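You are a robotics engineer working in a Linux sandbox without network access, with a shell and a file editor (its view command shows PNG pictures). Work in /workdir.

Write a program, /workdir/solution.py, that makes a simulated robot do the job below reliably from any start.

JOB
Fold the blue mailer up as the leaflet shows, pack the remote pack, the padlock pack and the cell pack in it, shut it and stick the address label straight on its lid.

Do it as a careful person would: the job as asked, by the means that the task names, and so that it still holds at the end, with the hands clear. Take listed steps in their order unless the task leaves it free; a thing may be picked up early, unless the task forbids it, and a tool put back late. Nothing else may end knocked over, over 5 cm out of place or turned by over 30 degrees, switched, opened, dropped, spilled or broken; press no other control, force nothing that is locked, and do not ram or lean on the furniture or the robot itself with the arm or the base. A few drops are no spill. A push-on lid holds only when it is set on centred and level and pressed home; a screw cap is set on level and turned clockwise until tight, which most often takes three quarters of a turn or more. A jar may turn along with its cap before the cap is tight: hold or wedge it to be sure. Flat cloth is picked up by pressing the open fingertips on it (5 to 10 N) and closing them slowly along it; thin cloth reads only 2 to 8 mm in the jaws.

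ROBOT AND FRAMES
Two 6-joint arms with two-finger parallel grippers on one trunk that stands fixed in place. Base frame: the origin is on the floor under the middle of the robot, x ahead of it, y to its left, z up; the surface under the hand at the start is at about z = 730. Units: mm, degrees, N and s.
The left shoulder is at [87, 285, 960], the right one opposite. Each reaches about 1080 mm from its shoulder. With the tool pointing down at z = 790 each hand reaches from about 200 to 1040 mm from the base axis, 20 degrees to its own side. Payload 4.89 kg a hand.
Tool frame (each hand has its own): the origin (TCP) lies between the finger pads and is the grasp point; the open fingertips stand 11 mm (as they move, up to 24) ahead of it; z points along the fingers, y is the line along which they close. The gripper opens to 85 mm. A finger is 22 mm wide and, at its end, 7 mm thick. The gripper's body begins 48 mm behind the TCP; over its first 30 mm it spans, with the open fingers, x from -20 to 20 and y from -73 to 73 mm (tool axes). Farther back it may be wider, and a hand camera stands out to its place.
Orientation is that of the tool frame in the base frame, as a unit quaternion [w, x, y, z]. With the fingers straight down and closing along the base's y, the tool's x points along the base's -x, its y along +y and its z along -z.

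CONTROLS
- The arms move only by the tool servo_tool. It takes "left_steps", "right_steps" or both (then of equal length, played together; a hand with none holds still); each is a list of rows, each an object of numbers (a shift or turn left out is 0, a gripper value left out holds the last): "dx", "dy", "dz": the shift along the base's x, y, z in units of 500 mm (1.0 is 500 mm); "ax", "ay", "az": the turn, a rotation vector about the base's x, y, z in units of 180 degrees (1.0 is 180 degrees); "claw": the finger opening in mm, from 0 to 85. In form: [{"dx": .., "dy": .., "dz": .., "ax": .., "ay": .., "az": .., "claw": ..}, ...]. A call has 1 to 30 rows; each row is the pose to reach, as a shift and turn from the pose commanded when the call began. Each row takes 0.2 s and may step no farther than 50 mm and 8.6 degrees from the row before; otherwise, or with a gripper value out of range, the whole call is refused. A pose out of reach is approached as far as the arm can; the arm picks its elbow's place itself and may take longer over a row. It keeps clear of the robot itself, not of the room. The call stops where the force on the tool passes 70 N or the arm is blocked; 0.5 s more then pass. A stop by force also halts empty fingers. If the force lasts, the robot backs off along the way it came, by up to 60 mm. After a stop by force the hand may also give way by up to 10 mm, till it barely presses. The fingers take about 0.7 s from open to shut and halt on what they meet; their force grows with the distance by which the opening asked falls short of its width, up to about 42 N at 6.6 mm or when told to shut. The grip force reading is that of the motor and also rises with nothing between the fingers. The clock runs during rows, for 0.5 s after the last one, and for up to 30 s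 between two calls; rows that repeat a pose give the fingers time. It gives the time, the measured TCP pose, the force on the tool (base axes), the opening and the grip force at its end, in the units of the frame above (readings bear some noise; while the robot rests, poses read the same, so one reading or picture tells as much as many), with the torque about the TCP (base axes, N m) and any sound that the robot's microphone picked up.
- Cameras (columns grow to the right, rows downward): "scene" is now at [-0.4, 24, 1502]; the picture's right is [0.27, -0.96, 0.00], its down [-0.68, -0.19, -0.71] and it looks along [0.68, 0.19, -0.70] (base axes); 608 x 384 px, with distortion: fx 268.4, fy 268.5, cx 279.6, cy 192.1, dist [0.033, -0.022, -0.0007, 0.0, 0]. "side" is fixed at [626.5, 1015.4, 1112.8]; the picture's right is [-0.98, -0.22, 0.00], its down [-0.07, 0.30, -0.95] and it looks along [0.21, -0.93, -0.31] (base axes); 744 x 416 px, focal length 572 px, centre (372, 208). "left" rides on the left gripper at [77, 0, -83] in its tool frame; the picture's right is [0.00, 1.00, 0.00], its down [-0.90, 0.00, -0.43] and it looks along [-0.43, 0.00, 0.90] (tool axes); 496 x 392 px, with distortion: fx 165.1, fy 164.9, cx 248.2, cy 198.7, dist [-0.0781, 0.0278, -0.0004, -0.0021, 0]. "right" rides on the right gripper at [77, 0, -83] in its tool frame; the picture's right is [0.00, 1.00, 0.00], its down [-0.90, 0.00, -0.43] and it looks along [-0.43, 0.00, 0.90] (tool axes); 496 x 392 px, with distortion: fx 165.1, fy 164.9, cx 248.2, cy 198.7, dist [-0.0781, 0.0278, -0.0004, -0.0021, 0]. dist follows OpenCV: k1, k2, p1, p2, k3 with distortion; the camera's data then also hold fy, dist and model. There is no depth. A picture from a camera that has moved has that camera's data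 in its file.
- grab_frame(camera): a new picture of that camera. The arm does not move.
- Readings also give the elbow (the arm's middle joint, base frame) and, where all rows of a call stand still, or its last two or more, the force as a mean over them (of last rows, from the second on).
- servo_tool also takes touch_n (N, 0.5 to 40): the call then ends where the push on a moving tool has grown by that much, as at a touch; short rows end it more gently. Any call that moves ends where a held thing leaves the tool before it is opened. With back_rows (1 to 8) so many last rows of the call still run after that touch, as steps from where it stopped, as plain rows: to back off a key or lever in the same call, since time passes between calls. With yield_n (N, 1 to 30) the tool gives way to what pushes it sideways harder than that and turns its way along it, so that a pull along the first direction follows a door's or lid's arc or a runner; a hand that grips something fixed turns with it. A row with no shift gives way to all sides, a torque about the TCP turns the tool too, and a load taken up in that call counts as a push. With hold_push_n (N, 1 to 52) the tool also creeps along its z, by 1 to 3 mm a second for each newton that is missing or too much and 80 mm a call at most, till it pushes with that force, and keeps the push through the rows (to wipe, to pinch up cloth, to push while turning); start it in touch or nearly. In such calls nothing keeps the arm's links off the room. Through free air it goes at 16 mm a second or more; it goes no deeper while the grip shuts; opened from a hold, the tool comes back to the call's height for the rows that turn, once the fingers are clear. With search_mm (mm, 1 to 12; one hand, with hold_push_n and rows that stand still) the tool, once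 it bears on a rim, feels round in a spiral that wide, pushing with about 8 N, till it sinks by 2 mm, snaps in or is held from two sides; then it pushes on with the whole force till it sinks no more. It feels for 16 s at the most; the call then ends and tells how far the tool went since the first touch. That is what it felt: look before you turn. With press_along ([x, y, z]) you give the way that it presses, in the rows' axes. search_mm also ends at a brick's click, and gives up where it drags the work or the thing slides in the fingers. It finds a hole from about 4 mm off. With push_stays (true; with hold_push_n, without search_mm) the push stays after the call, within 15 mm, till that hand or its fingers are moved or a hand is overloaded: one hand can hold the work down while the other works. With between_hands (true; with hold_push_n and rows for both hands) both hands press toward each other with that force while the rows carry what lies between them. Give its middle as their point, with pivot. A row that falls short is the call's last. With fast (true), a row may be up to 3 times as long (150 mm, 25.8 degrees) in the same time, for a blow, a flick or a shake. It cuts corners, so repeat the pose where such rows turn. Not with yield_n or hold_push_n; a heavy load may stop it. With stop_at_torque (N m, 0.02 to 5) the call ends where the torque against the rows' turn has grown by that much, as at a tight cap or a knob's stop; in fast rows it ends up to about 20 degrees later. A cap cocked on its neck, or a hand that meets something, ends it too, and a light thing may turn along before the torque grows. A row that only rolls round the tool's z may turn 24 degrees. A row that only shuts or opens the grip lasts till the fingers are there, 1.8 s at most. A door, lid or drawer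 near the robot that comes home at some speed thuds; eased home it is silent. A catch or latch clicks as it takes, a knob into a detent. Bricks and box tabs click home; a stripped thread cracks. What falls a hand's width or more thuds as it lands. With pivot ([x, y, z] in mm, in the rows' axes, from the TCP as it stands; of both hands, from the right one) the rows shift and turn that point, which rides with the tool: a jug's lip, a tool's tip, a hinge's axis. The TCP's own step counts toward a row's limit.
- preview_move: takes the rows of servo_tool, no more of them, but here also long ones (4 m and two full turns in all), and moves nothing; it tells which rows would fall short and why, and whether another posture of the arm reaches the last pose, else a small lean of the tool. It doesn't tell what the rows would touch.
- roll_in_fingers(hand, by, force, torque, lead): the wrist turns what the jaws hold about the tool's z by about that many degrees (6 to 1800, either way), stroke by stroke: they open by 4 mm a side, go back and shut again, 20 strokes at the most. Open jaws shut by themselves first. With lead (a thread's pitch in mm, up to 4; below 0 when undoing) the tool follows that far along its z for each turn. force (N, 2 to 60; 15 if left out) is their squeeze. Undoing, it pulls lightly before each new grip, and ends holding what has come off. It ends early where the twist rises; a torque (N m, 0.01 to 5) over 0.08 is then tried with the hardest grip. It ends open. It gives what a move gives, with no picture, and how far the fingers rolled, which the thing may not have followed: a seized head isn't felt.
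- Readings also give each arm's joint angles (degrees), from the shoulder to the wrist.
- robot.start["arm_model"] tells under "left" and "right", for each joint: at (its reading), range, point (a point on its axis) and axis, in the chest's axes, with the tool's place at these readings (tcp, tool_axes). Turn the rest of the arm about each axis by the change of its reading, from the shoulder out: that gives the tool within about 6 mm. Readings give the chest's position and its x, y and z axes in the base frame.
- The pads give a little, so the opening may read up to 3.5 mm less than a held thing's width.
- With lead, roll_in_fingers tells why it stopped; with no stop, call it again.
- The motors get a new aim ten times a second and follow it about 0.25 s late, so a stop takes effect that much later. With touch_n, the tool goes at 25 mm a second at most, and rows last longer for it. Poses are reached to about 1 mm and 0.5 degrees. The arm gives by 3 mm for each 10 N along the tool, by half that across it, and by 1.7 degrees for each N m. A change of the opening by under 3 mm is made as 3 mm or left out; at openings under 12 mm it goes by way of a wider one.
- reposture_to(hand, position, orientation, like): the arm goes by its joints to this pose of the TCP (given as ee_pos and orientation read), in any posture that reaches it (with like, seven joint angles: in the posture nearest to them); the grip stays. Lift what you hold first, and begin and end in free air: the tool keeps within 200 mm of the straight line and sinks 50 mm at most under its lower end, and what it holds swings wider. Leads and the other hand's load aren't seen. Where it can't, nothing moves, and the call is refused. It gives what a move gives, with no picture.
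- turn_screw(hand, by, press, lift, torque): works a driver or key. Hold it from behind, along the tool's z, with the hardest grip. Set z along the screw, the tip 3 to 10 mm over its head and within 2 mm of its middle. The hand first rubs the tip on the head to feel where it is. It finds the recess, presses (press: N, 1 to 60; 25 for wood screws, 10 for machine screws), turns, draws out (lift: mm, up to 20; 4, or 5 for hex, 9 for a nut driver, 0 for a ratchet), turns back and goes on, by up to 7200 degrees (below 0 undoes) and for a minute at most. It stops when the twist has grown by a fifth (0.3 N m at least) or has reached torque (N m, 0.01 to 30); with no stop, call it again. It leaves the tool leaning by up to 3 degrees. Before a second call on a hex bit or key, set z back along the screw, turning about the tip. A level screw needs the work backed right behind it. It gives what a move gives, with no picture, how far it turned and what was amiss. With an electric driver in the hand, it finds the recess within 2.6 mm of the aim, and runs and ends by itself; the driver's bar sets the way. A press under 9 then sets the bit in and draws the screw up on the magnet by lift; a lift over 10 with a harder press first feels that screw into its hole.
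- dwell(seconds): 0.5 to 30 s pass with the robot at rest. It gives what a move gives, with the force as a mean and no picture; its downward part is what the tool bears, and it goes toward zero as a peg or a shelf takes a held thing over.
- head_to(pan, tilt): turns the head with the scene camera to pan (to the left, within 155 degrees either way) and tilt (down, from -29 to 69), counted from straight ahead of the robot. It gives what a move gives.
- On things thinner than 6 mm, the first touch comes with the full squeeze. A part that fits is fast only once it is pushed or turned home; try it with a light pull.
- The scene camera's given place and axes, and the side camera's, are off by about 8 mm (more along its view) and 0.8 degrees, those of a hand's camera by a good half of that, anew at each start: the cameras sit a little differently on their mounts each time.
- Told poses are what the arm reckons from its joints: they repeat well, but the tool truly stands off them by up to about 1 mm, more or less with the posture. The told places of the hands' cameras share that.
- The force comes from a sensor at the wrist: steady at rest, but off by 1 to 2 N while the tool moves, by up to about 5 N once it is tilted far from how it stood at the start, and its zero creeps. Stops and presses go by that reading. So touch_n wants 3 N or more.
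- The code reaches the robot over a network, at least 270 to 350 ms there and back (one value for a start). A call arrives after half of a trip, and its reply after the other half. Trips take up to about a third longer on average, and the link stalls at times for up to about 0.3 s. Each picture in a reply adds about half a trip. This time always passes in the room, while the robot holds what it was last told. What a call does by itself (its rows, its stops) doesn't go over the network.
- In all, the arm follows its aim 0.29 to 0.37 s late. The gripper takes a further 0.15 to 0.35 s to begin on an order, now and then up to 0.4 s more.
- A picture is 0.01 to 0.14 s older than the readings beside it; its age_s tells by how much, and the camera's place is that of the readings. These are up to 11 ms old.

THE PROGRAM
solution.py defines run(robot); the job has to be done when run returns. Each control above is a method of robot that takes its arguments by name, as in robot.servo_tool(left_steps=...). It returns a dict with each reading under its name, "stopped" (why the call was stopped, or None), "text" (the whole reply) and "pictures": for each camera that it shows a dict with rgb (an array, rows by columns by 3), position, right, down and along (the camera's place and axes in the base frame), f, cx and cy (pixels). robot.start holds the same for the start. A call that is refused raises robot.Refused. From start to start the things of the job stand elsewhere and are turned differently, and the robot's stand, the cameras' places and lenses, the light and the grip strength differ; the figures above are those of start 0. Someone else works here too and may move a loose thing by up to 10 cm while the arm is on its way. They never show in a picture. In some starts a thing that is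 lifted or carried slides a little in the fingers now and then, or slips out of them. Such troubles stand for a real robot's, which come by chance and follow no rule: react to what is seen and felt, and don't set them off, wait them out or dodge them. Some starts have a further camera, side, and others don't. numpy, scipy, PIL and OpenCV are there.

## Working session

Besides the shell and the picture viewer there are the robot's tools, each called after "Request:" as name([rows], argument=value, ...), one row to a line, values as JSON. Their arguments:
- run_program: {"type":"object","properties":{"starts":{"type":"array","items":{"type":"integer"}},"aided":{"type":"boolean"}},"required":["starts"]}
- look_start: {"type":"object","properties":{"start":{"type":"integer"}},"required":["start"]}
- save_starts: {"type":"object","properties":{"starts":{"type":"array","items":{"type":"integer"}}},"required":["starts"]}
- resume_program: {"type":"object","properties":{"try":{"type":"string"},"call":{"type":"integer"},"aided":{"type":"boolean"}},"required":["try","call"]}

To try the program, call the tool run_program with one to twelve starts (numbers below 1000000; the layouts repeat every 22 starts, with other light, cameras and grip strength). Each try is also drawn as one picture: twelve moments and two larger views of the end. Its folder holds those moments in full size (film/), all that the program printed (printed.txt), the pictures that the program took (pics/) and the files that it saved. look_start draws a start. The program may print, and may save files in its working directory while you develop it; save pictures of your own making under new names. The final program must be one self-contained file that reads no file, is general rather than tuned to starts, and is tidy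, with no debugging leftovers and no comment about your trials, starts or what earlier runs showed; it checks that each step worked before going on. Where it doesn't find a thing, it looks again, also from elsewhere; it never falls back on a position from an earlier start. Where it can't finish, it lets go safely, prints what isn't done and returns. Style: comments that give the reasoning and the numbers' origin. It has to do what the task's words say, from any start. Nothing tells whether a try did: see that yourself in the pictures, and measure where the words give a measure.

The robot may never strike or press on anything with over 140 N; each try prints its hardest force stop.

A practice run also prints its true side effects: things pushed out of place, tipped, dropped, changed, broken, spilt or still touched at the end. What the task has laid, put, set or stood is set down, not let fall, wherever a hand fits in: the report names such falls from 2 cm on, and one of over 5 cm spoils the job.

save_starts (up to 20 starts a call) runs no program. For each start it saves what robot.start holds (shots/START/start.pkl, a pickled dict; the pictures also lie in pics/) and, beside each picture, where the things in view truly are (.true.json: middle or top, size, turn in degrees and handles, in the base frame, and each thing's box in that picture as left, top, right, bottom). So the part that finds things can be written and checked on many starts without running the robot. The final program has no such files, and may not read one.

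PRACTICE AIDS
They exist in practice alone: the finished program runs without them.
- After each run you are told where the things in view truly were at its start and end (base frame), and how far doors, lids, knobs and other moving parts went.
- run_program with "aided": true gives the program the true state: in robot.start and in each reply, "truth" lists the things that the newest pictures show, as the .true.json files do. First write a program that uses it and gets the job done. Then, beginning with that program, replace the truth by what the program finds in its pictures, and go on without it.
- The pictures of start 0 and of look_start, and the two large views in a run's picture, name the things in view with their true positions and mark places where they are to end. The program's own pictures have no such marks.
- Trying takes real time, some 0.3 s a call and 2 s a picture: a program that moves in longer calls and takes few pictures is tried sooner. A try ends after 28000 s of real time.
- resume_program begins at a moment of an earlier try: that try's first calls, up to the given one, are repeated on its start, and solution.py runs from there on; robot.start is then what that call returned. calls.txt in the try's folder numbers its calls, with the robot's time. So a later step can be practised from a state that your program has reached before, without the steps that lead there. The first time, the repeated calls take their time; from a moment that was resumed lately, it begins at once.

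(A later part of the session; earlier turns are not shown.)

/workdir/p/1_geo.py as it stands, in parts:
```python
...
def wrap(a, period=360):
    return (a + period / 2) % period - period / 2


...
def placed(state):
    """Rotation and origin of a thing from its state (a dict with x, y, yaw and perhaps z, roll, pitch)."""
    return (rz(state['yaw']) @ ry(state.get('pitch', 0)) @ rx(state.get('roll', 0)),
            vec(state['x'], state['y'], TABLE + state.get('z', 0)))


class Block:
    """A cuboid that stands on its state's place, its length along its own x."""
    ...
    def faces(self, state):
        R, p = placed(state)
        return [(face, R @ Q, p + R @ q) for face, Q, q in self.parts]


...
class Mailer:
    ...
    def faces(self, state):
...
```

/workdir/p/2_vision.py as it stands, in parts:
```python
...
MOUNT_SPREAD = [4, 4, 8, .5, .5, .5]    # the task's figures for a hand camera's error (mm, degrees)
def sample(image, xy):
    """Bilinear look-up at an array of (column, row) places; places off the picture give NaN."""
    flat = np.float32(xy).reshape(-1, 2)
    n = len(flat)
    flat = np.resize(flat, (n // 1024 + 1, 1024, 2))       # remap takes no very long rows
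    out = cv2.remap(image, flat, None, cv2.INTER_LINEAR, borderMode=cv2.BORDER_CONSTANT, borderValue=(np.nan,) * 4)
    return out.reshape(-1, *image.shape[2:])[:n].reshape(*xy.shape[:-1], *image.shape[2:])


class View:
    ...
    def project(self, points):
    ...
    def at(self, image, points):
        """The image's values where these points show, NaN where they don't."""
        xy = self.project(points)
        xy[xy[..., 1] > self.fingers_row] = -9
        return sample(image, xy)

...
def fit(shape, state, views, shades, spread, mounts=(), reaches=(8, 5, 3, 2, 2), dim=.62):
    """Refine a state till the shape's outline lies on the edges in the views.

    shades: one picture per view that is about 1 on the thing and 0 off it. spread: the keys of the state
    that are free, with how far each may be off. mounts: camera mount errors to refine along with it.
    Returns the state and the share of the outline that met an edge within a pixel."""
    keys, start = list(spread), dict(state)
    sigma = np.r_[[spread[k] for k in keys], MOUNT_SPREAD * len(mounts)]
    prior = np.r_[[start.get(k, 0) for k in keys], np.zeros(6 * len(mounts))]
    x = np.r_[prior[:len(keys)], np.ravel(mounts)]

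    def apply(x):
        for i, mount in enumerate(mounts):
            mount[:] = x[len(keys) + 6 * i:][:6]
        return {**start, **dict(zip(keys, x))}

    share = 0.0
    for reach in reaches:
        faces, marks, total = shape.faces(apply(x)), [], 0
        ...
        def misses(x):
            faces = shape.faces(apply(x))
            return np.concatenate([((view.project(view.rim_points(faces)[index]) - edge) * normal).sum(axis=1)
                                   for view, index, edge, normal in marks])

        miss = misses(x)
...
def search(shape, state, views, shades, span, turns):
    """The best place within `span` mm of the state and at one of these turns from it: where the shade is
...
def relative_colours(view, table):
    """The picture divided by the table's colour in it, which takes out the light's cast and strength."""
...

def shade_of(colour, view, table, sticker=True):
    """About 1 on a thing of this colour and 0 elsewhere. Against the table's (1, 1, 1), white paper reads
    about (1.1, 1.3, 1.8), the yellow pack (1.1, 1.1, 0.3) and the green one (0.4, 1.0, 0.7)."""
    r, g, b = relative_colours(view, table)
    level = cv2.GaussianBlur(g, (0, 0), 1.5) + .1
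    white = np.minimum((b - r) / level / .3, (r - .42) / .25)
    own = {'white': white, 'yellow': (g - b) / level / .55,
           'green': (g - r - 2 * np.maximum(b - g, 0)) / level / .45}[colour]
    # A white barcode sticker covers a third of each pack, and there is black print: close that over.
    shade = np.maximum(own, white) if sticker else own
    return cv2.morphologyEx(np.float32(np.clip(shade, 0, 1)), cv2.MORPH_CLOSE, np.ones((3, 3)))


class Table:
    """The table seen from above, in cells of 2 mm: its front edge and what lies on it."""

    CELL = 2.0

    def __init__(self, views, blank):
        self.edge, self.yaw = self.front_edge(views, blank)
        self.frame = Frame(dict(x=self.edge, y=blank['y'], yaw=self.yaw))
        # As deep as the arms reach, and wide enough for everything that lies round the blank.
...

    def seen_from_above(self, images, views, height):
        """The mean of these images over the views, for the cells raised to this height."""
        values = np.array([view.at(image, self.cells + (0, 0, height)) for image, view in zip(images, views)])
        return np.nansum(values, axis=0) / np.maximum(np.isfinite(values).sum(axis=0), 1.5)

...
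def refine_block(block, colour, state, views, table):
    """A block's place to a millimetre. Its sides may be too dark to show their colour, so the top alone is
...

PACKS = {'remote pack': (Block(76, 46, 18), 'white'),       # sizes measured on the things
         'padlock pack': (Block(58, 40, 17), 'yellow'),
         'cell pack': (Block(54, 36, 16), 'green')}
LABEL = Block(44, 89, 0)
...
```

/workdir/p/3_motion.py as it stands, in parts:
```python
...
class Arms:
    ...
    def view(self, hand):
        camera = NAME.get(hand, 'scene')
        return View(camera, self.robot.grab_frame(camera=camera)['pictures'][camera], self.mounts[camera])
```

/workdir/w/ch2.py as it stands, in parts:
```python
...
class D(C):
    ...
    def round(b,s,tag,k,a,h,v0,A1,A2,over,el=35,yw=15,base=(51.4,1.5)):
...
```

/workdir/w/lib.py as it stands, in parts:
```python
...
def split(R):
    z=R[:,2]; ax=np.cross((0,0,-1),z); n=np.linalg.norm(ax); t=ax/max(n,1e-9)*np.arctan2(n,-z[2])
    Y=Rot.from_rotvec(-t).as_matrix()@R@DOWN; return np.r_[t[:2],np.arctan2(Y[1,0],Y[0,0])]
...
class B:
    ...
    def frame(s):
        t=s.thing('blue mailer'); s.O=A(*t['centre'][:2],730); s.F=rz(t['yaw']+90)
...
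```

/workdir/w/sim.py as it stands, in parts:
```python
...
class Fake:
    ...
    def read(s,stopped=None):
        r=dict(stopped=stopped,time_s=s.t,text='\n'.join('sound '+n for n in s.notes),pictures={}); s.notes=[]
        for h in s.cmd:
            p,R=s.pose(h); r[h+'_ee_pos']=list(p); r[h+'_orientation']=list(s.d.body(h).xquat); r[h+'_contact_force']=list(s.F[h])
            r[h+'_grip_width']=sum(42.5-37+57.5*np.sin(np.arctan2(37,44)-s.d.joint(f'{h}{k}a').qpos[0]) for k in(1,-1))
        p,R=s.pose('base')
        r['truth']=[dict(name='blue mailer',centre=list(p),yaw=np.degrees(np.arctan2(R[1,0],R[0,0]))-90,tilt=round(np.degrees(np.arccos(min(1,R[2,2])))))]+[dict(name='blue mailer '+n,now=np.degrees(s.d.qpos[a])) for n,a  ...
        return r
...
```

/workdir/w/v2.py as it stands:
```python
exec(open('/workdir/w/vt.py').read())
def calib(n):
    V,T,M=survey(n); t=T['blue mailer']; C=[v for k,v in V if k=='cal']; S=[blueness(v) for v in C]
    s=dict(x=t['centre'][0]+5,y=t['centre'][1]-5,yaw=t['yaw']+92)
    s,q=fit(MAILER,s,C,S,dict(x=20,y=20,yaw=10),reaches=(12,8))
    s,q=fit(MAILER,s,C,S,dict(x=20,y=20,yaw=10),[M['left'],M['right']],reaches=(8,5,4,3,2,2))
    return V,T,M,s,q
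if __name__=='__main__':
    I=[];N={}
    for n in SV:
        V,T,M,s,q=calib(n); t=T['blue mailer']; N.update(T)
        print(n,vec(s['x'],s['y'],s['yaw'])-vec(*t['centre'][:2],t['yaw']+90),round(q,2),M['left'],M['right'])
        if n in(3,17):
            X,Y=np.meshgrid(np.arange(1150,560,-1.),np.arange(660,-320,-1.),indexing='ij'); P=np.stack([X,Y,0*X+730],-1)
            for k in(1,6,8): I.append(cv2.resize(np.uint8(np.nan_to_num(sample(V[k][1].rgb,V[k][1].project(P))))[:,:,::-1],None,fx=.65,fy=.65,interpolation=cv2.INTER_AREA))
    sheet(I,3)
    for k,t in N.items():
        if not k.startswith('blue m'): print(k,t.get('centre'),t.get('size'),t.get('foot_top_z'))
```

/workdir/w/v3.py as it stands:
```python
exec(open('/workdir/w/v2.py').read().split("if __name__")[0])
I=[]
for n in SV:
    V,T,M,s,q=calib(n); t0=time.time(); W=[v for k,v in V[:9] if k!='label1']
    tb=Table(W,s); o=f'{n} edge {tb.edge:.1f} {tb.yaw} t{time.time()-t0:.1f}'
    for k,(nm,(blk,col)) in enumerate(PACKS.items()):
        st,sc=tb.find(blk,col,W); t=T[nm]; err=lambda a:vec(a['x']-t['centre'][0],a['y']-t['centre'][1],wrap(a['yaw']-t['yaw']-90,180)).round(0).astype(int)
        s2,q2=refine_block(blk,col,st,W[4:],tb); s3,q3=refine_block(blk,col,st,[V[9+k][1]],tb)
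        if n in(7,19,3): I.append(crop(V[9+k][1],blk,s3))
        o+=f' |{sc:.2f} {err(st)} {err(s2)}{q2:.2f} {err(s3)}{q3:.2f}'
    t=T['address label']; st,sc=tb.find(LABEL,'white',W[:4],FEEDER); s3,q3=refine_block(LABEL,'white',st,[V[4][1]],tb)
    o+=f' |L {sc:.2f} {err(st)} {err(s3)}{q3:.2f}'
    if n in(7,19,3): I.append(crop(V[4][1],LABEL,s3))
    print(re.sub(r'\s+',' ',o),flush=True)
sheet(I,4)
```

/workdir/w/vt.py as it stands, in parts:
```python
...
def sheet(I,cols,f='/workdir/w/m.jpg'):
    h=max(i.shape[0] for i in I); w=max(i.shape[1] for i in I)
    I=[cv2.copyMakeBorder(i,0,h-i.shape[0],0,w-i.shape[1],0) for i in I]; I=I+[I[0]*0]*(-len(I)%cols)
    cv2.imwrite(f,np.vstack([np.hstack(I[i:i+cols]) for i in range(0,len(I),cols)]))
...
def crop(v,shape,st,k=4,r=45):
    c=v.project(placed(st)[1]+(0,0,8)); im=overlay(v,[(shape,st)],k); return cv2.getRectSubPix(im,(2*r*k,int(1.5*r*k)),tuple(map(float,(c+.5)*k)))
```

View /workdir/w/m.jpg

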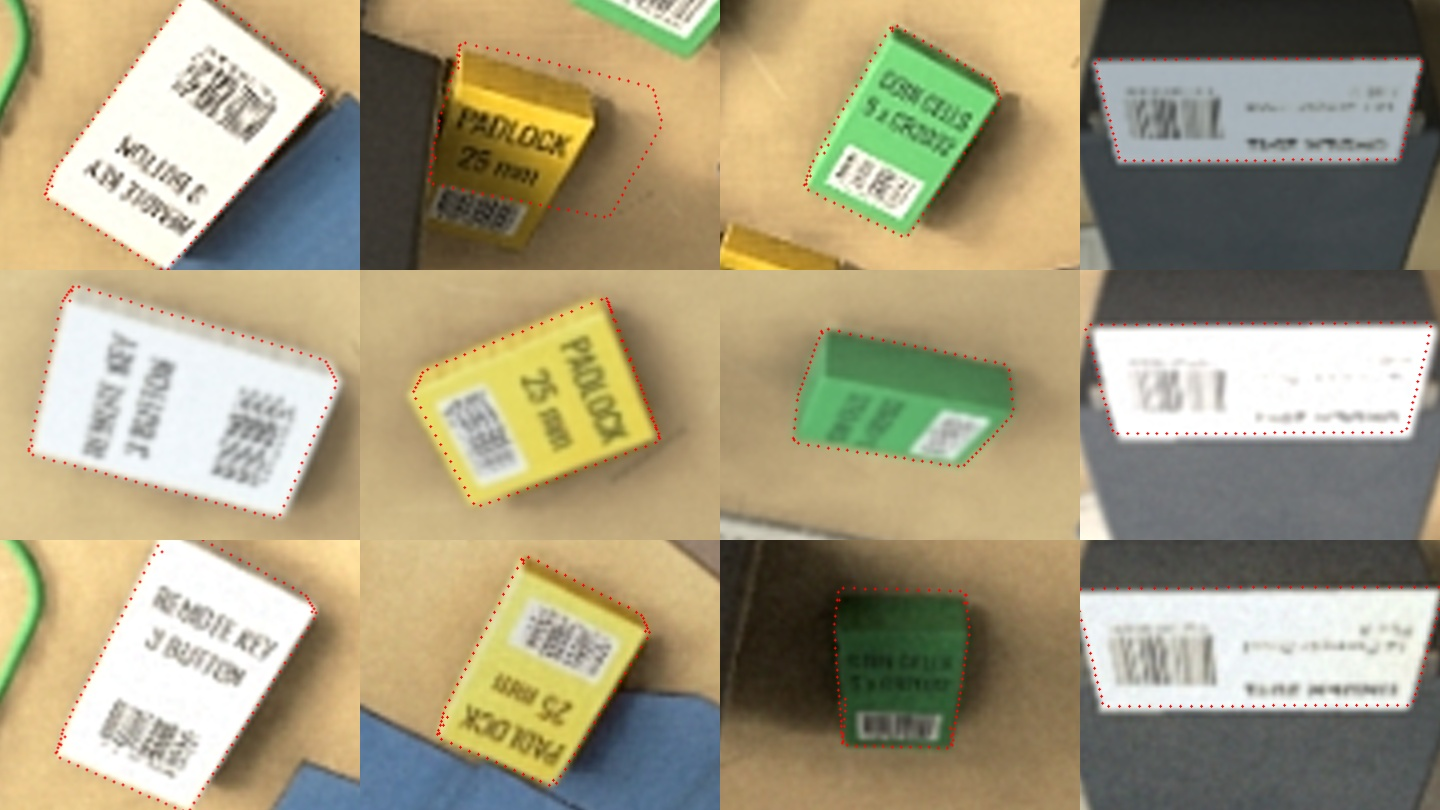

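```bash
cd /workdir; python - <<'E'
s=open('p/2_vision.py').read()
a=s.index("    white = np.minimum((b - r)"); b=s.index("class Table:")
s=s[:a]+'''    not_wood = (b - r) / level / .35
    if colour == 'white':
        shade = np.minimum(not_wood, (r - .4) / .6)
    else:
        shade = (g - b) / level / .45 if colour == 'yellow' else (g - r - 2 * np.maximum(b - g, 0)) / level / .45
        if sticker:     # a barcode sticker covers a third of the pack; it may lie in shadow, but isn't blue
            shade = np.maximum(shade, np.min([not_wood, (r - .25) / .12, (r / level - .42) / .15], axis=0))
    # Closing takes out the black print.
    return cv2.morphologyEx(np.float32(np.clip(shade, 0, 1.5)), cv2.MORPH_CLOSE, np.ones((3, 3)))


'''+s[b:]
s=s.replace("values = np.array([view.at(image, self.cells + (0, 0, height)) for image, view in zip(images, views)])","values = np.array([view.at(np.minimum(image, 1), self.cells + (0, 0, height))\n                           for image, view in zip(images, views)])")
s=s.replace('''    sigma = np.r_[[spread[k] for k in keys], MOUNT_SPREAD * len(mounts)]
    prior = np.r_[[start.get(k, 0) for k in keys], np.zeros(6 * len(mounts))]
    x = np.r_[prior[:len(keys)], np.ravel(mounts)]
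''','''    # The last unknown is how much blur and glare swell the thing on all sides (px).
    sigma = np.r_[[spread[k] for k in keys], MOUNT_SPREAD * len(mounts), .5]
    prior = np.r_[[start.get(k, 0) for k in keys], np.zeros(6 * len(mounts) + 1)]
    x = np.r_[prior[:len(keys)], np.ravel(mounts), 0]
''')
s=s.replace("for view, index, edge, normal in marks])\n","for view, index, edge, normal in marks]) + x[-1]\n")
open('p/2_vision.py','w').write(s)
E
python w/v3.py; python w/v2.py | head -8
```

```text
3 edge 600.4 0.0 t0.5 |0.84 [-1 -1 -1] [ 1 -1 0]0.89 [ 0 -3 1]0.96 |0.58 [-14 4 87] [-15 6 -87]0.38 [-16 6 -81]0.36 |0.84 [-1 0 5] [-2 -1 0]0.93 [-1 -2 0]1.00 |L 0.59 [ 0 0 -2] [1 0 0]1.00
7 edge 599.3 -0.5 t0.4 |0.88 [-1 0 4] [-1 0 0]1.00 [0 0 0]1.00 |0.51 [-1 5 -2] [0 2 0]0.57 [0 2 0]0.96 |0.86 [-4 -1 0] [0 0 0]0.94 [-1 0 0]0.97 |L 0.73 [0 0 0] [-1 1 0]1.00
10 edge 599.0 0.0 t0.4 |0.81 [1 0 2] [ 0 -1 0]1.00 [0 0 0]0.96 |0.71 [-3 0 3] [2 0 0]0.94 [ 1 -1 -1]1.00 |0.66 [-2 3 -2] [ 1 0 -1]0.78 [-2 2 -3]0.47 |L 0.63 [-2 1 -3] [0 0 0]1.00
11 edge 600.8 0.0 t0.4 |0.85 [2 0 4] [1 0 0]1.00 [1 0 0]0.97 |0.71 [ 2 -1 -3] [ 2 -1 0]0.90 [1 0 0]0.98 |0.83 [-2 0 1] [1 0 0]0.95 [0 1 0]0.96 |L 0.55 [ 2 -1 -5] [0 0 0]1.00
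14 edge 598.8 0.0 t0.4 |0.83 [0 0 4] [-1 0 0]0.96 [-1 -1 0]0.97 |0.60 [-5 2 -1] [-1 0 1]0.74 [-1 -2 0]0.97 |0.88 [-3 -1 -2] [-1 -1 0]0.93 [-3 -3 1]0.96 |L 0.82 [-1 -1 -4] [-2 0 0]1.00
17 edge 649.5 0.0 t0.4 |0.81 [0 0 6] [0 0 0]0.95 [0 0 0]0.99 |0.70 [-3 1 -5] [0 0 0]0.96 [0 0 0]0.98 |0.78 [-6 0 -1] [-1 0 1]0.98 [-1 0 -2]0.49 |L 0.85 [-4 0 2] [-3 0 0]1.00
19 edge 598.0 0.0 t0.4 |0.85 [0 2 0] [0 0 0]0.87 [-2 -1 1]1.00 |0.41 [283 -76 10] [281 -79 9]0.19 [288 -76 11]0.12 |0.78 [-4 0 -2] [-1 0 0]0.69 [-5 -2 0]0.82 |L 0.80 [-4 2 4] [-4 0 1]1.00
21 edge 650.5 0.0 t0.4 |0.87 [-1 -1 -3] [1 0 0]0.97 [1 1 0]0.99 |0.63 [-6 1 1] [1 0 1]0.84 [1 0 1]0.91 |0.83 [ 1 0 -3] [2 1 1]0.95 [1 1 0]0.97 |L 0.63 [-1 -2 1] [-1 0 0]1.00
3 [ 0.38  0.01 -0.11] 0.92 [ 1.36 -5.17 -7.69 -0.31  0.17 -0.27] [  0.91   0.55 -10.79  -0.47  -0.31  -0.43]
7 [-0.66  0.33 -0.45] 0.91 [ 0.89 -0.87 -1.6  -0.6  -0.14  0.44] [ 5.65 -1.24 -0.59 -0.1  -0.16  0.5 ]
10 [-0.98 -0.32  0.67] 0.89 [ 4.47 -4.47 -5.4  -0.06 -0.01 -0.17] [ 3.8  -0.72 -7.19 -0.46  0.2   0.14]
11 [ 0.84 -0.71 -0.41] 0.92 [ 0.31  0.78 -9.26 -0.49  0.36  0.06] [ 0.42 -1.19 -7.95 -0.24 -0.07 -0.19]
14 [-1.23 -0.28  0.06] 0.92 [ 2.35 -0.99 -6.17 -0.53  0.55 -0.36] [ -0.27   2.18 -16.18  -0.08   0.18   0.09]
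17 [-1.52 -0.17  0.09] 0.93 [ 2.75 -2.77 -5.44 -0.12  0.2  -0.34] [ 2.25  0.18 -4.98 -0.1  -0.03 -0.04]
19 [-2.04 -0.42 -0.07] 0.92 [-2.25 -0.18  9.45 -0.49 -0.07 -0.44] [-1.56 -2.22 -8.86 -0.25  0.12 -0.28]
21 [ 0.48  0.2  -0.58] 0.91 [ 0.12  1.32  0.09 -0.49  0.15 -0.18] [-0.07  0.47 -8.62 -0.28  0.29 -0.39]
```

```bash
cd /workdir; python - <<'E'
s=open('p/2_vision.py').read()
s=s.replace("""        shade = (g - b) / level / .45 if colour == 'yellow' else (g - r - 2 * np.maximum(b - g, 0)) / level / .45
""","""        green = (g - r - 2 * np.maximum(b - g, 0)) / level / .45
        shade = green if colour == 'green' else (g - b) / level / .35 - 2 * np.maximum(green - .35, 0)
""")
open('p/2_vision.py','w').write(s)
exec(open('/workdir/w/v2.py').read().split("if __name__")[0])
I=[]
for n in (3,19,7):
    V,T,M,s,q=calib(n); W=[v for k,v in V[:9] if k!='label1']; tb=Table(W,s); v=V[10][1]; c=v.project(vec(*T['padlock pack']['centre']))
    cut=lambda im:cv2.resize(cv2.getRectSubPix(np.uint8(im),(100,80),tuple(map(float,c))),None,fx=3,fy=3,interpolation=cv2.INTER_NEAREST)
    g=lambda x:np.dstack([np.clip(x,0,1.5)*170]*3)
    I+=[cut(v.rgb[:,:,::-1]),cut(g(shade_of('yellow',v,tb))),cut(g(shade_of('yellow',v,tb,False)))]
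    top=tb.seen_from_above([shade_of('yellow',x,tb) for x in W],W,17); I.append(np.uint8(g(top))[::-1,::-1][:,120:420])
    if n==3:
        r,gg,b=relative_colours(v,tb); p=np.int32(c)
        for dx,dy in((-8,17),(-14,14),(0,0),(-30,0),(20,10)): print(v.rgb[p[1]+dy,p[0]+dx],[round(float(x[p[1]+dy,p[0]+dx]),2) for x in(r,gg,b)])
sheet(I,4)
E
```

```text
[91. 80. 52.] [0.48, 0.5, 0.46]
[71. 65. 55.] [0.38, 0.41, 0.49]
[115.  92.  26.] [0.61, 0.57, 0.23]
[60. 57. 50.] [0.32, 0.36, 0.45]
[101.  84.  56.] [0.53, 0.52, 0.5]
```

View /workdir/w/m.jpg

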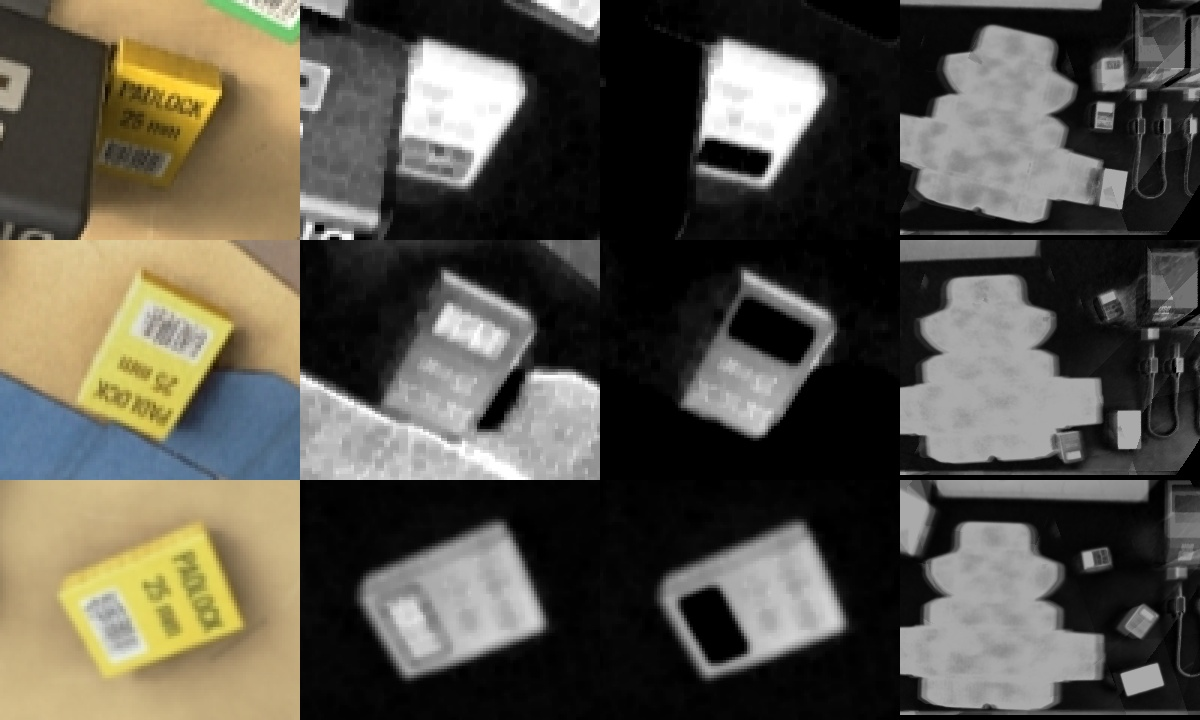

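```bash
cd /workdir; python - <<'E'
s=open('p/2_vision.py').read()
a=s.index("def shade_of("); b=s.index("class Table:")
s=s[:a]+'''def shade_of(colour, view, table):
    """About 1 on a thing of this colour and 0 elsewhere. Against the table's (1, 1, 1), white paper reads
    about (1.1, 1.3, 1.8), the yellow pack (1.1, 1.1, 0.5) and the green one (0.4, 1.0, 0.7)."""
    r, g, b = relative_colours(view, table)
    level = cv2.GaussianBlur(g, (0, 0), 1.5) + .1
    green = (g - r - 2 * np.maximum(b - g, 0)) / level / .45
    shade = {'white': np.minimum((b - r) / level / .35, (r - .4) / .6), 'green': green,
             'yellow': (g - b) / level / .3 - 2 * np.maximum(green - .35, 0)}[colour]
    return np.float32(np.clip(shade, 0, 1.5))


def disc(radius):
    return cv2.getStructuringElement(cv2.MORPH_ELLIPSE, (2 * int(radius) + 1,) * 2)


'''+s[b:]
a=s.index("    def seen_from_above("); b=s.index("PACKS = {")
s=s[:a]+'''    def from_above(self, images, views, height=0):
        """Each image's values over the cells, raised to this height."""
        return np.array([view.at(image, self.cells + (0, 0, height)) for image, view in zip(images, views)])

    def find(self, block, colour, views, lifted=0):
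        """Where on the whole table a block of this colour lies: its state and how sure that is (0 to 1)."""
        values = self.from_above([np.minimum(shade_of(colour, view, self), 1) for view in views], views,
                                 lifted + block.size[2])
        top = np.nansum(values, axis=0) / np.maximum(np.isfinite(values).sum(axis=0), 1.5)
        # Blobs of about a pack's size; cables and plugs are too thin and the leaflet is too wide.
        blobs = cv2.GaussianBlur(top, (0, 0), 13 / self.CELL) - cv2.GaussianBlur(top, (0, 0), 45 / self.CELL)
        tries = []
        for _ in range(3):
            spot = self.cells[np.unravel_index(np.argmax(blobs), blobs.shape)]
            blobs[np.linalg.norm(self.cells - spot, axis=2) < 45] = -1
            tries.append(self.locate(block, colour, views, dict(x=spot[0], y=spot[1], z=lifted, yaw=0), 21))
        return max(tries, key=lambda t: t[1])

    def locate(self, block, colour, views, state, span):
        """The block's state within `span` mm of this one, at any turn, and how sure that is (0 to 1)."""
        middle = placed(state)[1]
        views = [view for view in views if np.isfinite(view.at(view.bright, middle))]
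        views = sorted(views, key=lambda view: np.linalg.norm(view.told[0] - middle))[:3]
        if not views:
            return state, 0.0
        # Closing by 10 mm fills in the print and the barcode sticker and leaves the outline as it is.
        shades = [cv2.morphologyEx(shade_of(colour, view, self), cv2.MORPH_CLOSE,
                                   disc(1 + 10 * view.focal[0] / ((middle - view.told[0]) @ view.told[1][:, 2])))
                  for view in views]
        state, _ = search(block, state, views, shades, span, range(-90, 90, 10))
        # The sides may be too dark to show their colour, so the top alone is tried as well.
        length, width, height = block.size
        lifted = state.get('z', 0)
        tries = [fit(shape, {**state, 'z': z}, views, shades, dict(x=15, y=15, yaw=15), reaches=(5, 3, 2, 2), dim=0)
                 for shape, z in ((block, lifted), (Block(length, width, 0), lifted + height))]
        state, share = max(tries, key=lambda t: t[1])
        return {**state, 'z': lifted, 'yaw': wrap(state['yaw'], 180)}, share


'''+s[b:]
open('p/2_vision.py','w').write(s)
s=open('w/v3.py').read()
s=s.replace("s2,q2=refine_block(blk,col,st,W[4:],tb); s3,q3=refine_block(blk,col,st,[V[9+k][1]],tb)","s3,q3=tb.locate(blk,col,[V[9+k][1]],st,110)").replace("{err(s2)}{q2:.2f} ","").replace("refine_block(LABEL,'white',st,[V[4][1]],tb)","tb.locate(LABEL,'white',[V[4][1]],st,30)").replace("    print(re.sub","    o+=f' t{time.time()-t0:.0f}'\n    print(re.sub")
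open('w/v3.py','w').write(s)
E
python w/v3.py
```

```text
Traceback (most recent call last):
  File "/workdir/w/v3.py", line 7, in <module>
    st,sc=tb.find(blk,col,W); t=T[nm]; err=lambda a:vec(a['x']-t['centre'][0],a['y']-t['centre'][1],wrap(a['yaw']-t['yaw']-90,180)).round(0).astype(int)
          ~~~~~~~^^^^^^^^^^^
  File "<string>", line 244, in find
  File "<string>", line 250, in locate
  File "<string>", line 49, in at
  File "<string>", line 14, in sample
TypeError: reshape() takes exactly 1 argument (0 given)
```

```bash
cd /workdir; sed -i 's/\[:n\].reshape(\*xy.shape\[:-1\], \*image.shape\[2:\])/[:n].reshape(xy.shape[:-1] + image.shape[2:])/' p/2_vision.py; python w/v3.py
```

```text
3 edge 600.4 0.0 t0.4 |0.97 [ 1 -1 0] [ 0 -2 0]0.86 |0.81 [ 1 -2 1] [-1 0 10]0.64 |0.89 [ 0 -1 0] [-1 -2 0]1.00 |L 1.00 [ 1 -1 0] [1 0 1]1.00 t3
7 edge 599.3 -0.5 t0.3 |1.00 [-1 0 0] [0 1 0]1.00 |0.90 [0 2 0] [0 2 0]0.99 |0.90 [ 1 0 -1] [-1 1 0]0.91 |L 0.98 [1 0 0] [0 2 0]1.00 t3
10 edge 599.0 0.0 t0.4 |1.00 [ 0 -1 0] [0 0 0]0.94 |0.96 [2 0 0] [ 1 -1 0]1.00 |0.82 [ 2 0 -1] [-3 55 19]0.00 |L 1.00 [0 0 0] [0 0 0]1.00 t3
11 edge 600.8 0.0 t0.4 |1.00 [1 0 0] [1 0 0]0.98 |0.94 [ 2 0 -1] [ 1 0 -1]0.97 |0.91 [2 0 1] [1 1 1]0.91 |L 0.38 [-221 -502 41] [-221 -502 41]0.00 t3
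14 edge 598.8 0.0 t0.4 |0.97 [-1 0 0] [-1 0 0]0.96 |0.90 [-1 -1 0] [-2 -2 1]0.96 |0.81 [ 0 -1 -1] [-3 -2 0]0.98 |L 0.88 [-1 0 0] [-2 0 0]1.00 t3
17 edge 649.5 0.0 t0.4 |0.96 [0 0 0] [0 1 0]0.92 |0.98 [0 0 0] [0 0 0]0.98 |0.83 [0 1 0] [-2 0 -2]0.77 |L 1.00 [-2 0 -1] [-3 0 0]1.00 t3
19 edge 598.0 0.0 t0.4 |0.94 [0 0 0] [-2 -1 1]1.00 |0.51 [-2 2 -1] [-2 1 0]0.72 |0.84 [0 0 0] [-1 0 0]0.78 |L 0.92 [-3 0 0] [-4 0 1]1.00 t3
21 edge 650.5 0.0 t0.4 |0.89 [0 1 0] [1 0 0]0.99 |0.99 [0 0 0] [0 0 1]0.98 |0.84 [1 1 0] [1 1 0]0.97 |L 1.00 [ 0 -2 -1] [-1 0 -1]1.00 t3
```

```bash
cd /workdir; python - <<'E'
s=open('p/2_vision.py').read()
s=s.replace('''        for _ in range(3):
            spot =''','''        while len(tries) < 8 and not any(sure > .75 for _, sure in tries):
            spot =''')
s=s.replace('''        state, _ = search(block, state, views, shades, span, range(-90, 90, 10))
''','''        state, _ = search(block, state, views, shades, span, range(-90, 90, 10))
        # Glare pales a colour, so take the thing's own level as 1.
        shades = [shade / np.float32(np.clip(np.percentile(np.r_[shade[view.mask(block.faces(state)) > 0], 0], 60),
                                             .5, 1.5)) for view, shade in zip(views, shades)]
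''')
s=s.replace('''    def find(self, block''','''    def map(self, views, known):
        """Mark what is on the table besides the known (shape, state) things: `low` wherever the steepest view
        shows no bare wood, `tall` where no view does over a patch wider than a lead's plug."""
        images = []
        for view in views:
            r, g, b = relative_colours(view, self)
            other = np.float32((np.abs(b - r) > .22 * (g + .1)) | (np.abs(g - r) > .15 * (g + .1)) | (g < .22))
            other[cv2.dilate(view.mask([f for shape, state in known for f in shape.faces(state)]), disc(3)) > 0] = -9
            images.append(other)
        values = self.from_above(images, views)
        valid = values >= 0
        slant = np.array([np.linalg.norm(self.cells - view.told[0], axis=2) / (view.told[0][2] - TABLE)
                          for view in views])
        steepest = np.take_along_axis(values, np.argmin(np.where(valid, slant, 99), axis=0)[None], axis=0)[0]
        unseen = np.isnan(values).all(axis=0)
        self.low = (steepest > .45) | unseen
        hidden = (valid.any(axis=0) & ~(valid & (values < .5)).any(axis=0)) | unseen
        self.tall = cv2.morphologyEx(np.uint8(hidden), cv2.MORPH_OPEN, disc(14 / self.CELL)) > 0

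    def under(self, shape, state, margin=0):
        """The cells that a thing covers, and so many mm round it."""
        mask = np.zeros(self.cells.shape[:2], np.uint8)
        for face, R, p in shape.faces(state):
            cv2.fillPoly(mask, [np.int32(np.round(self.index(face.outline @ R.T + p)[:, ::-1]))], 1)
        return cv2.dilate(mask, disc(margin / self.CELL)) > 0

    def index(self, points):
        return (((points - self.frame.p) @ self.frame.R)[..., :2] - (self.u[0], self.v[0])) / self.CELL

    def over(self, mask, points, beyond=False):
        """Whether each point is over a marked cell; `beyond` is the answer for points off the map."""
        i, j = np.moveaxis(np.int32(np.round(self.index(points))), -1, 0)
        inside = (i >= 0) & (j >= 0) & (i < mask.shape[0]) & (j < mask.shape[1])
        return np.where(inside, mask[i * inside, j * inside], beyond)

    def find(self, block''')
open('p/2_vision.py','w').write(s)
s=open('w/v3.py').read()
s=s.replace("    for k,(nm","    K=[(MAILER,s)]\n    for k,(nm").replace("        if n in(7,19,3): I.append(crop(V[9+k][1],blk,s3))\n","        K.append((blk,st))\n").replace("    if n in(7,19,3): I.append(crop(V[4][1],LABEL,s3))\n","""    tb.map(W,K); im=np.full(tb.low.shape+(3,),255,np.uint8)
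    for a,b in K: im[tb.under(a,b)]=(230,190,150)
    im[tb.low]=(0,0,255); im[tb.tall]=0; I.append(cv2.copyMakeBorder(im[::-1,::-1],2,2,2,2,0))
""").replace("sheet(I,4)","sheet(I,3)")
open('w/v3.py','w').write(s)
E
python w/v3.py | cut -c1-200; grep -E "lifted|under|lower| up |nudge|sideoff" runs/026_start2/log.txt | w/fl | head -9 | cut -c1-190
```

```text
3 edge 600.4 0.0 t0.5 |0.97 [ 1 -1 0] [ 0 -2 0]0.86 |0.80 [ 1 -2 1] [-1 0 10]0.60 |0.88 [ 0 -1 0] [-1 -2 0]1.00 |L 1.00 [ 1 -1 0] [1 0 1]1.00 t3
7 edge 599.3 -0.5 t0.4 |1.00 [-1 0 0] [0 1 0]0.97 |0.88 [0 2 0] [0 2 0]0.98 |0.91 [ 1 0 -1] [-1 1 0]0.95 |L 0.98 [1 0 0] [0 2 0]1.00 t2
10 edge 599.0 0.0 t0.4 |0.99 [ 0 -1 0] [0 0 0]0.94 |0.94 [ 1 -1 0] [ 1 -1 0]1.00 |0.82 [ 2 0 -1] [-3 55 19]0.00 |L 1.00 [0 0 0] [0 0 0]1.00 t2
11 edge 600.8 0.0 t0.4 |1.00 [1 0 0] [1 0 0]0.98 |0.94 [ 2 0 -1] [ 1 0 -1]0.98 |0.91 [2 0 1] [1 1 1]0.95 |L 1.00 [ 1 -1 0] [0 0 0]1.00 t3
14 edge 598.8 0.0 t0.5 |0.97 [-1 0 0] [-1 0 0]0.95 |0.89 [-1 -1 0] [-2 -2 1]0.95 |0.81 [ 0 -1 -1] [-3 -2 0]0.98 |L 0.83 [-1 0 0] [-2 0 0]1.00 t2
17 edge 649.5 0.0 t0.5 |0.92 [0 0 0] [0 1 0]0.92 |0.97 [0 0 0] [0 0 0]0.98 |0.88 [0 1 0] [-2 0 -2]0.77 |L 1.00 [-2 0 -1] [-3 0 0]1.00 t2
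19 edge 598.0 0.0 t0.5 |0.94 [0 0 0] [-2 -1 1]1.00 |0.56 [-2 2 -1] [-2 1 0]0.72 |0.90 [0 0 0] [-1 0 0]0.78 |L 0.88 [-3 0 0] [-4 0 1]1.00 t3
21 edge 650.5 0.0 t0.4 |0.89 [0 1 0] [1 0 0]0.97 |0.98 [0 0 0] [0 0 1]0.98 |0.84 [1 1 0] [1 1 0]0.97 |L 0.99 [ 0 -2 -1] [-1 0 -1]1.00 t2
#1 lifted L(-84,34,62)F(-1,-3,-1)w3 R(-14,-249,8)F(-1,0,4)w0 M(3,1,23)y-1 t7 RfE=92 f=36
#2 under L(-84,34,62)F(-1,-3,-1)w3 R(-15,-209,7)F(0,-1,0)w0 M(3,1,24)y-1 t6 RO=3 RfE=92 f=36
#3 lower L(-48,34,46)F(3,-2,17)w4 R(-15,-208,13)F(0,0,-1)w0 M(7,1,1)y0 RI=5 RO=10 RT=6 RfE=92 b=70 f=86
#4 up L(-48,34,46)F(4,-3,17)w4 R(0,-99,108)F(0,0,0)w0 M(7,1,1)y0 RI=6 RO=84 RT=7 RfE=92 b=70 f=87
#5 sideoff L(-48,34,46)F(4,-3,17)w4 R(1,-230,65)F(-1,1,-1)w0 M(7,1,1)y0 RO=39 RfE=92 b=70 f=87
#7 nudge L(-49,34,46)F(2,-2,16)w4 R(53,-103,112)F(2,0,0)w0 M(5,1,2)y-1 t1 RO=39 RlidW=10 b=93 f=88 lid=6
#8 nudgeoff L(-49,34,46)F(3,-1,16)w4 R(74,-199,111)F(0,0,0)w0 M(5,1,1)y-1 RfE=92 b=81 f=88
#10 up L(-49,34,46)F(3,0,15)w4 R(0,-99,108)F(0,-1,0)w0 M(5,1,1)y-1 RI=3 RO=86 RT=4 RfE=92 b=81 f=87
#29 nudge L(-49,35,46)F(-1,0,2)w3 R(53,-105,112)F(2,-1,0)w0 M(2,1,2)y-1 t1 RI=105 RT=74 RlidW=9 lid=6
```

View /workdir/w/m.jpg

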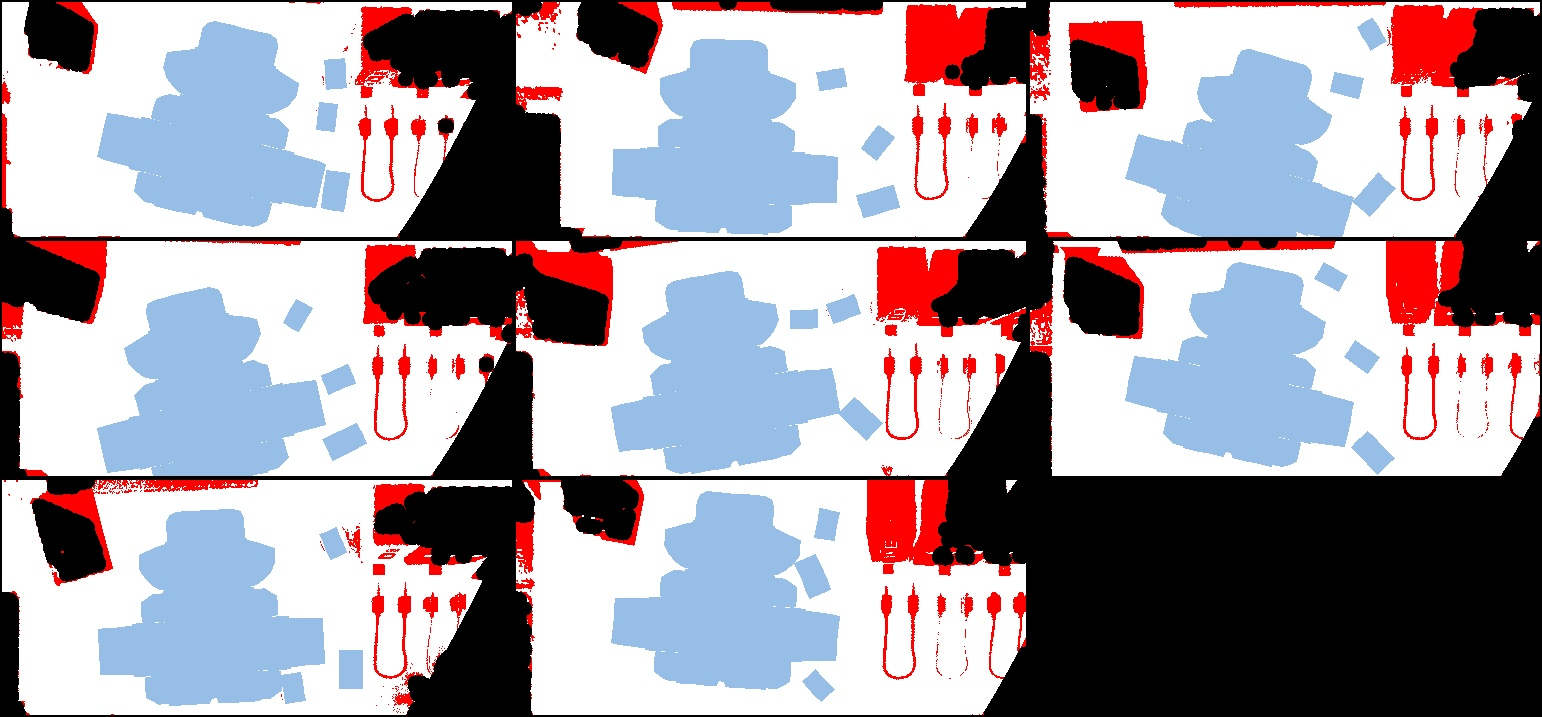

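```bash
cd /workdir; python - <<'E'
s=open('p/2_vision.py').read()
s=s.replace("""        hidden = (valid.any(axis=0) & ~(valid & (values < .5)).any(axis=0)) | unseen
        self.tall = cv2.morphologyEx(np.uint8(hidden), cv2.MORPH_OPEN, disc(14 / self.CELL)) > 0
""","""        solid = cv2.morphologyEx(np.uint8(self.low), cv2.MORPH_CLOSE, disc(4 / self.CELL))
        self.tall = cv2.morphologyEx(solid, cv2.MORPH_OPEN, disc(16 / self.CELL)) > 0
""")
s=s.replace("shows no bare wood, `tall` where no view does over a patch wider than a lead's plug.","shows no bare wood, `tall` where that patch is wider than a lead's plug.")
s=s.replace("""            r, g, b = relative_colours(view, self)
            other = np.float32((np.abs(b - r) > .22 * (g + .1)) | (np.abs(g - r) > .15 * (g + .1)) | (g < .22))""","""            r, g, b = (cv2.GaussianBlur(c, (0, 0), .7) for c in relative_colours(view, self))
            other = np.float32((np.abs(b - r) > .22 * g) | (np.abs(g - r) > .17 * g) | (g < .27))""")
s=s.replace("""        valid = values >= 0
""","").replace("np.where(valid, slant, 99)","np.where(values >= 0, slant, 99)")
open('p/2_vision.py','w').write(s)
E
python w/v3.py >/dev/null; grep -E "front|ear|lifted|lower|start" runs/024_start2/log.txt | w/fl | head -12 | cut -c1-150; grep -E "pinchf|lay|front|lifted|lower" runs/021_start2/log.txt | w/fl | head -6 | cut -c1-150
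```

```text
#0 start L(-89,35,20)F(-2,-4,2)w4 R(121,-194,98)F(0,0,-1)w0 M(6,0,2)y-1 t1 f=21
#21 front L(-49,35,49)F(3,-1,9)w4 R(85,-175,47)F(0,0,-1)w0 M(8,2,1)y-1 b=78 f=85
#23 fear90 L(-49,35,49)F(3,-1,10)w4 R(-23,-92,31)F(0,-2,0)w0 M(6,2,1)y-1 RfE=93 b=78 f=87
#24 fear L(-51,36,49)F(-2,3,11)w4 R(-36,-62,33)F(6,-5,1)w0 M(2,1,1)y-2 RfE=172 b=78 f=88
#25 fearoff L(-50,36,49)F(0,2,11)w4 R(-15,-160,57)F(0,0,-1)w0 M(2,1,1)y-2 RfE=92 b=78 f=89
#27 bear90 L(-50,36,49)F(1,1,10)w4 R(23,-92,18)F(0,-1,-1)w0 M(2,1,1)y-2 RbE=94 RfE=92 b=83 f=89
#28 bear L(-50,36,49)F(0,1,10)w4 R(42,-57,17)F(-2,-1,-1)w0 M(3,2,1)y-1 RbE=172 RfE=92 b=70 f=89
#29 bearoff L(-50,36,49)F(0,2,11)w4 R(16,-160,45)F(0,1,-1)w0 M(3,2,1)y-1 RfE=92 b=70 f=89
#33 lifted L(-83,34,67)F(-1,-3,-1)w3 R(-14,-249,7)F(-1,0,0)w0 M(3,2,29)y-1 t7 RfE=92 f=36
#35 lower L(-50,35,47)F(2,-1,7)w4 R(-15,-208,13)F(0,-1,-2)w0 M(4,2,1)y-1 RI=5 RO=10 RT=6 RfE=92 b=67 f=88
#6 pinchf L(-93,36,20)F(0,-4,1)w4 R(89,-199,120)F(0,0,-1)w0 M(0,0,3)y-1 t1 f=20
#13 lay L(-90,36,20)F(-2,-4,2)w4 R(120,-193,98)F(0,0,-1)w0 M(6,1,2)y-1 t1 f=21
#14 front L(-49,35,48)F(4,-1,10)w5 R(120,-193,98)F(0,0,-1)w0 M(10,2,1)y-1 b=39 f=83
#23 lifted L(-73,36,82)F(-1,-2,-1)w3 R(-15,-249,7)F(0,0,-1)w0 M(-3,3,22)y-1 t23 RfE=92 f=37
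#25 lower L(-50,34,47)F(0,-3,10)w3 R(-15,-208,13)F(0,0,-1)w0 M(2,2,1)y-1 RI=5 RO=10 RT=6 RfE=92 b=33 f=89
```

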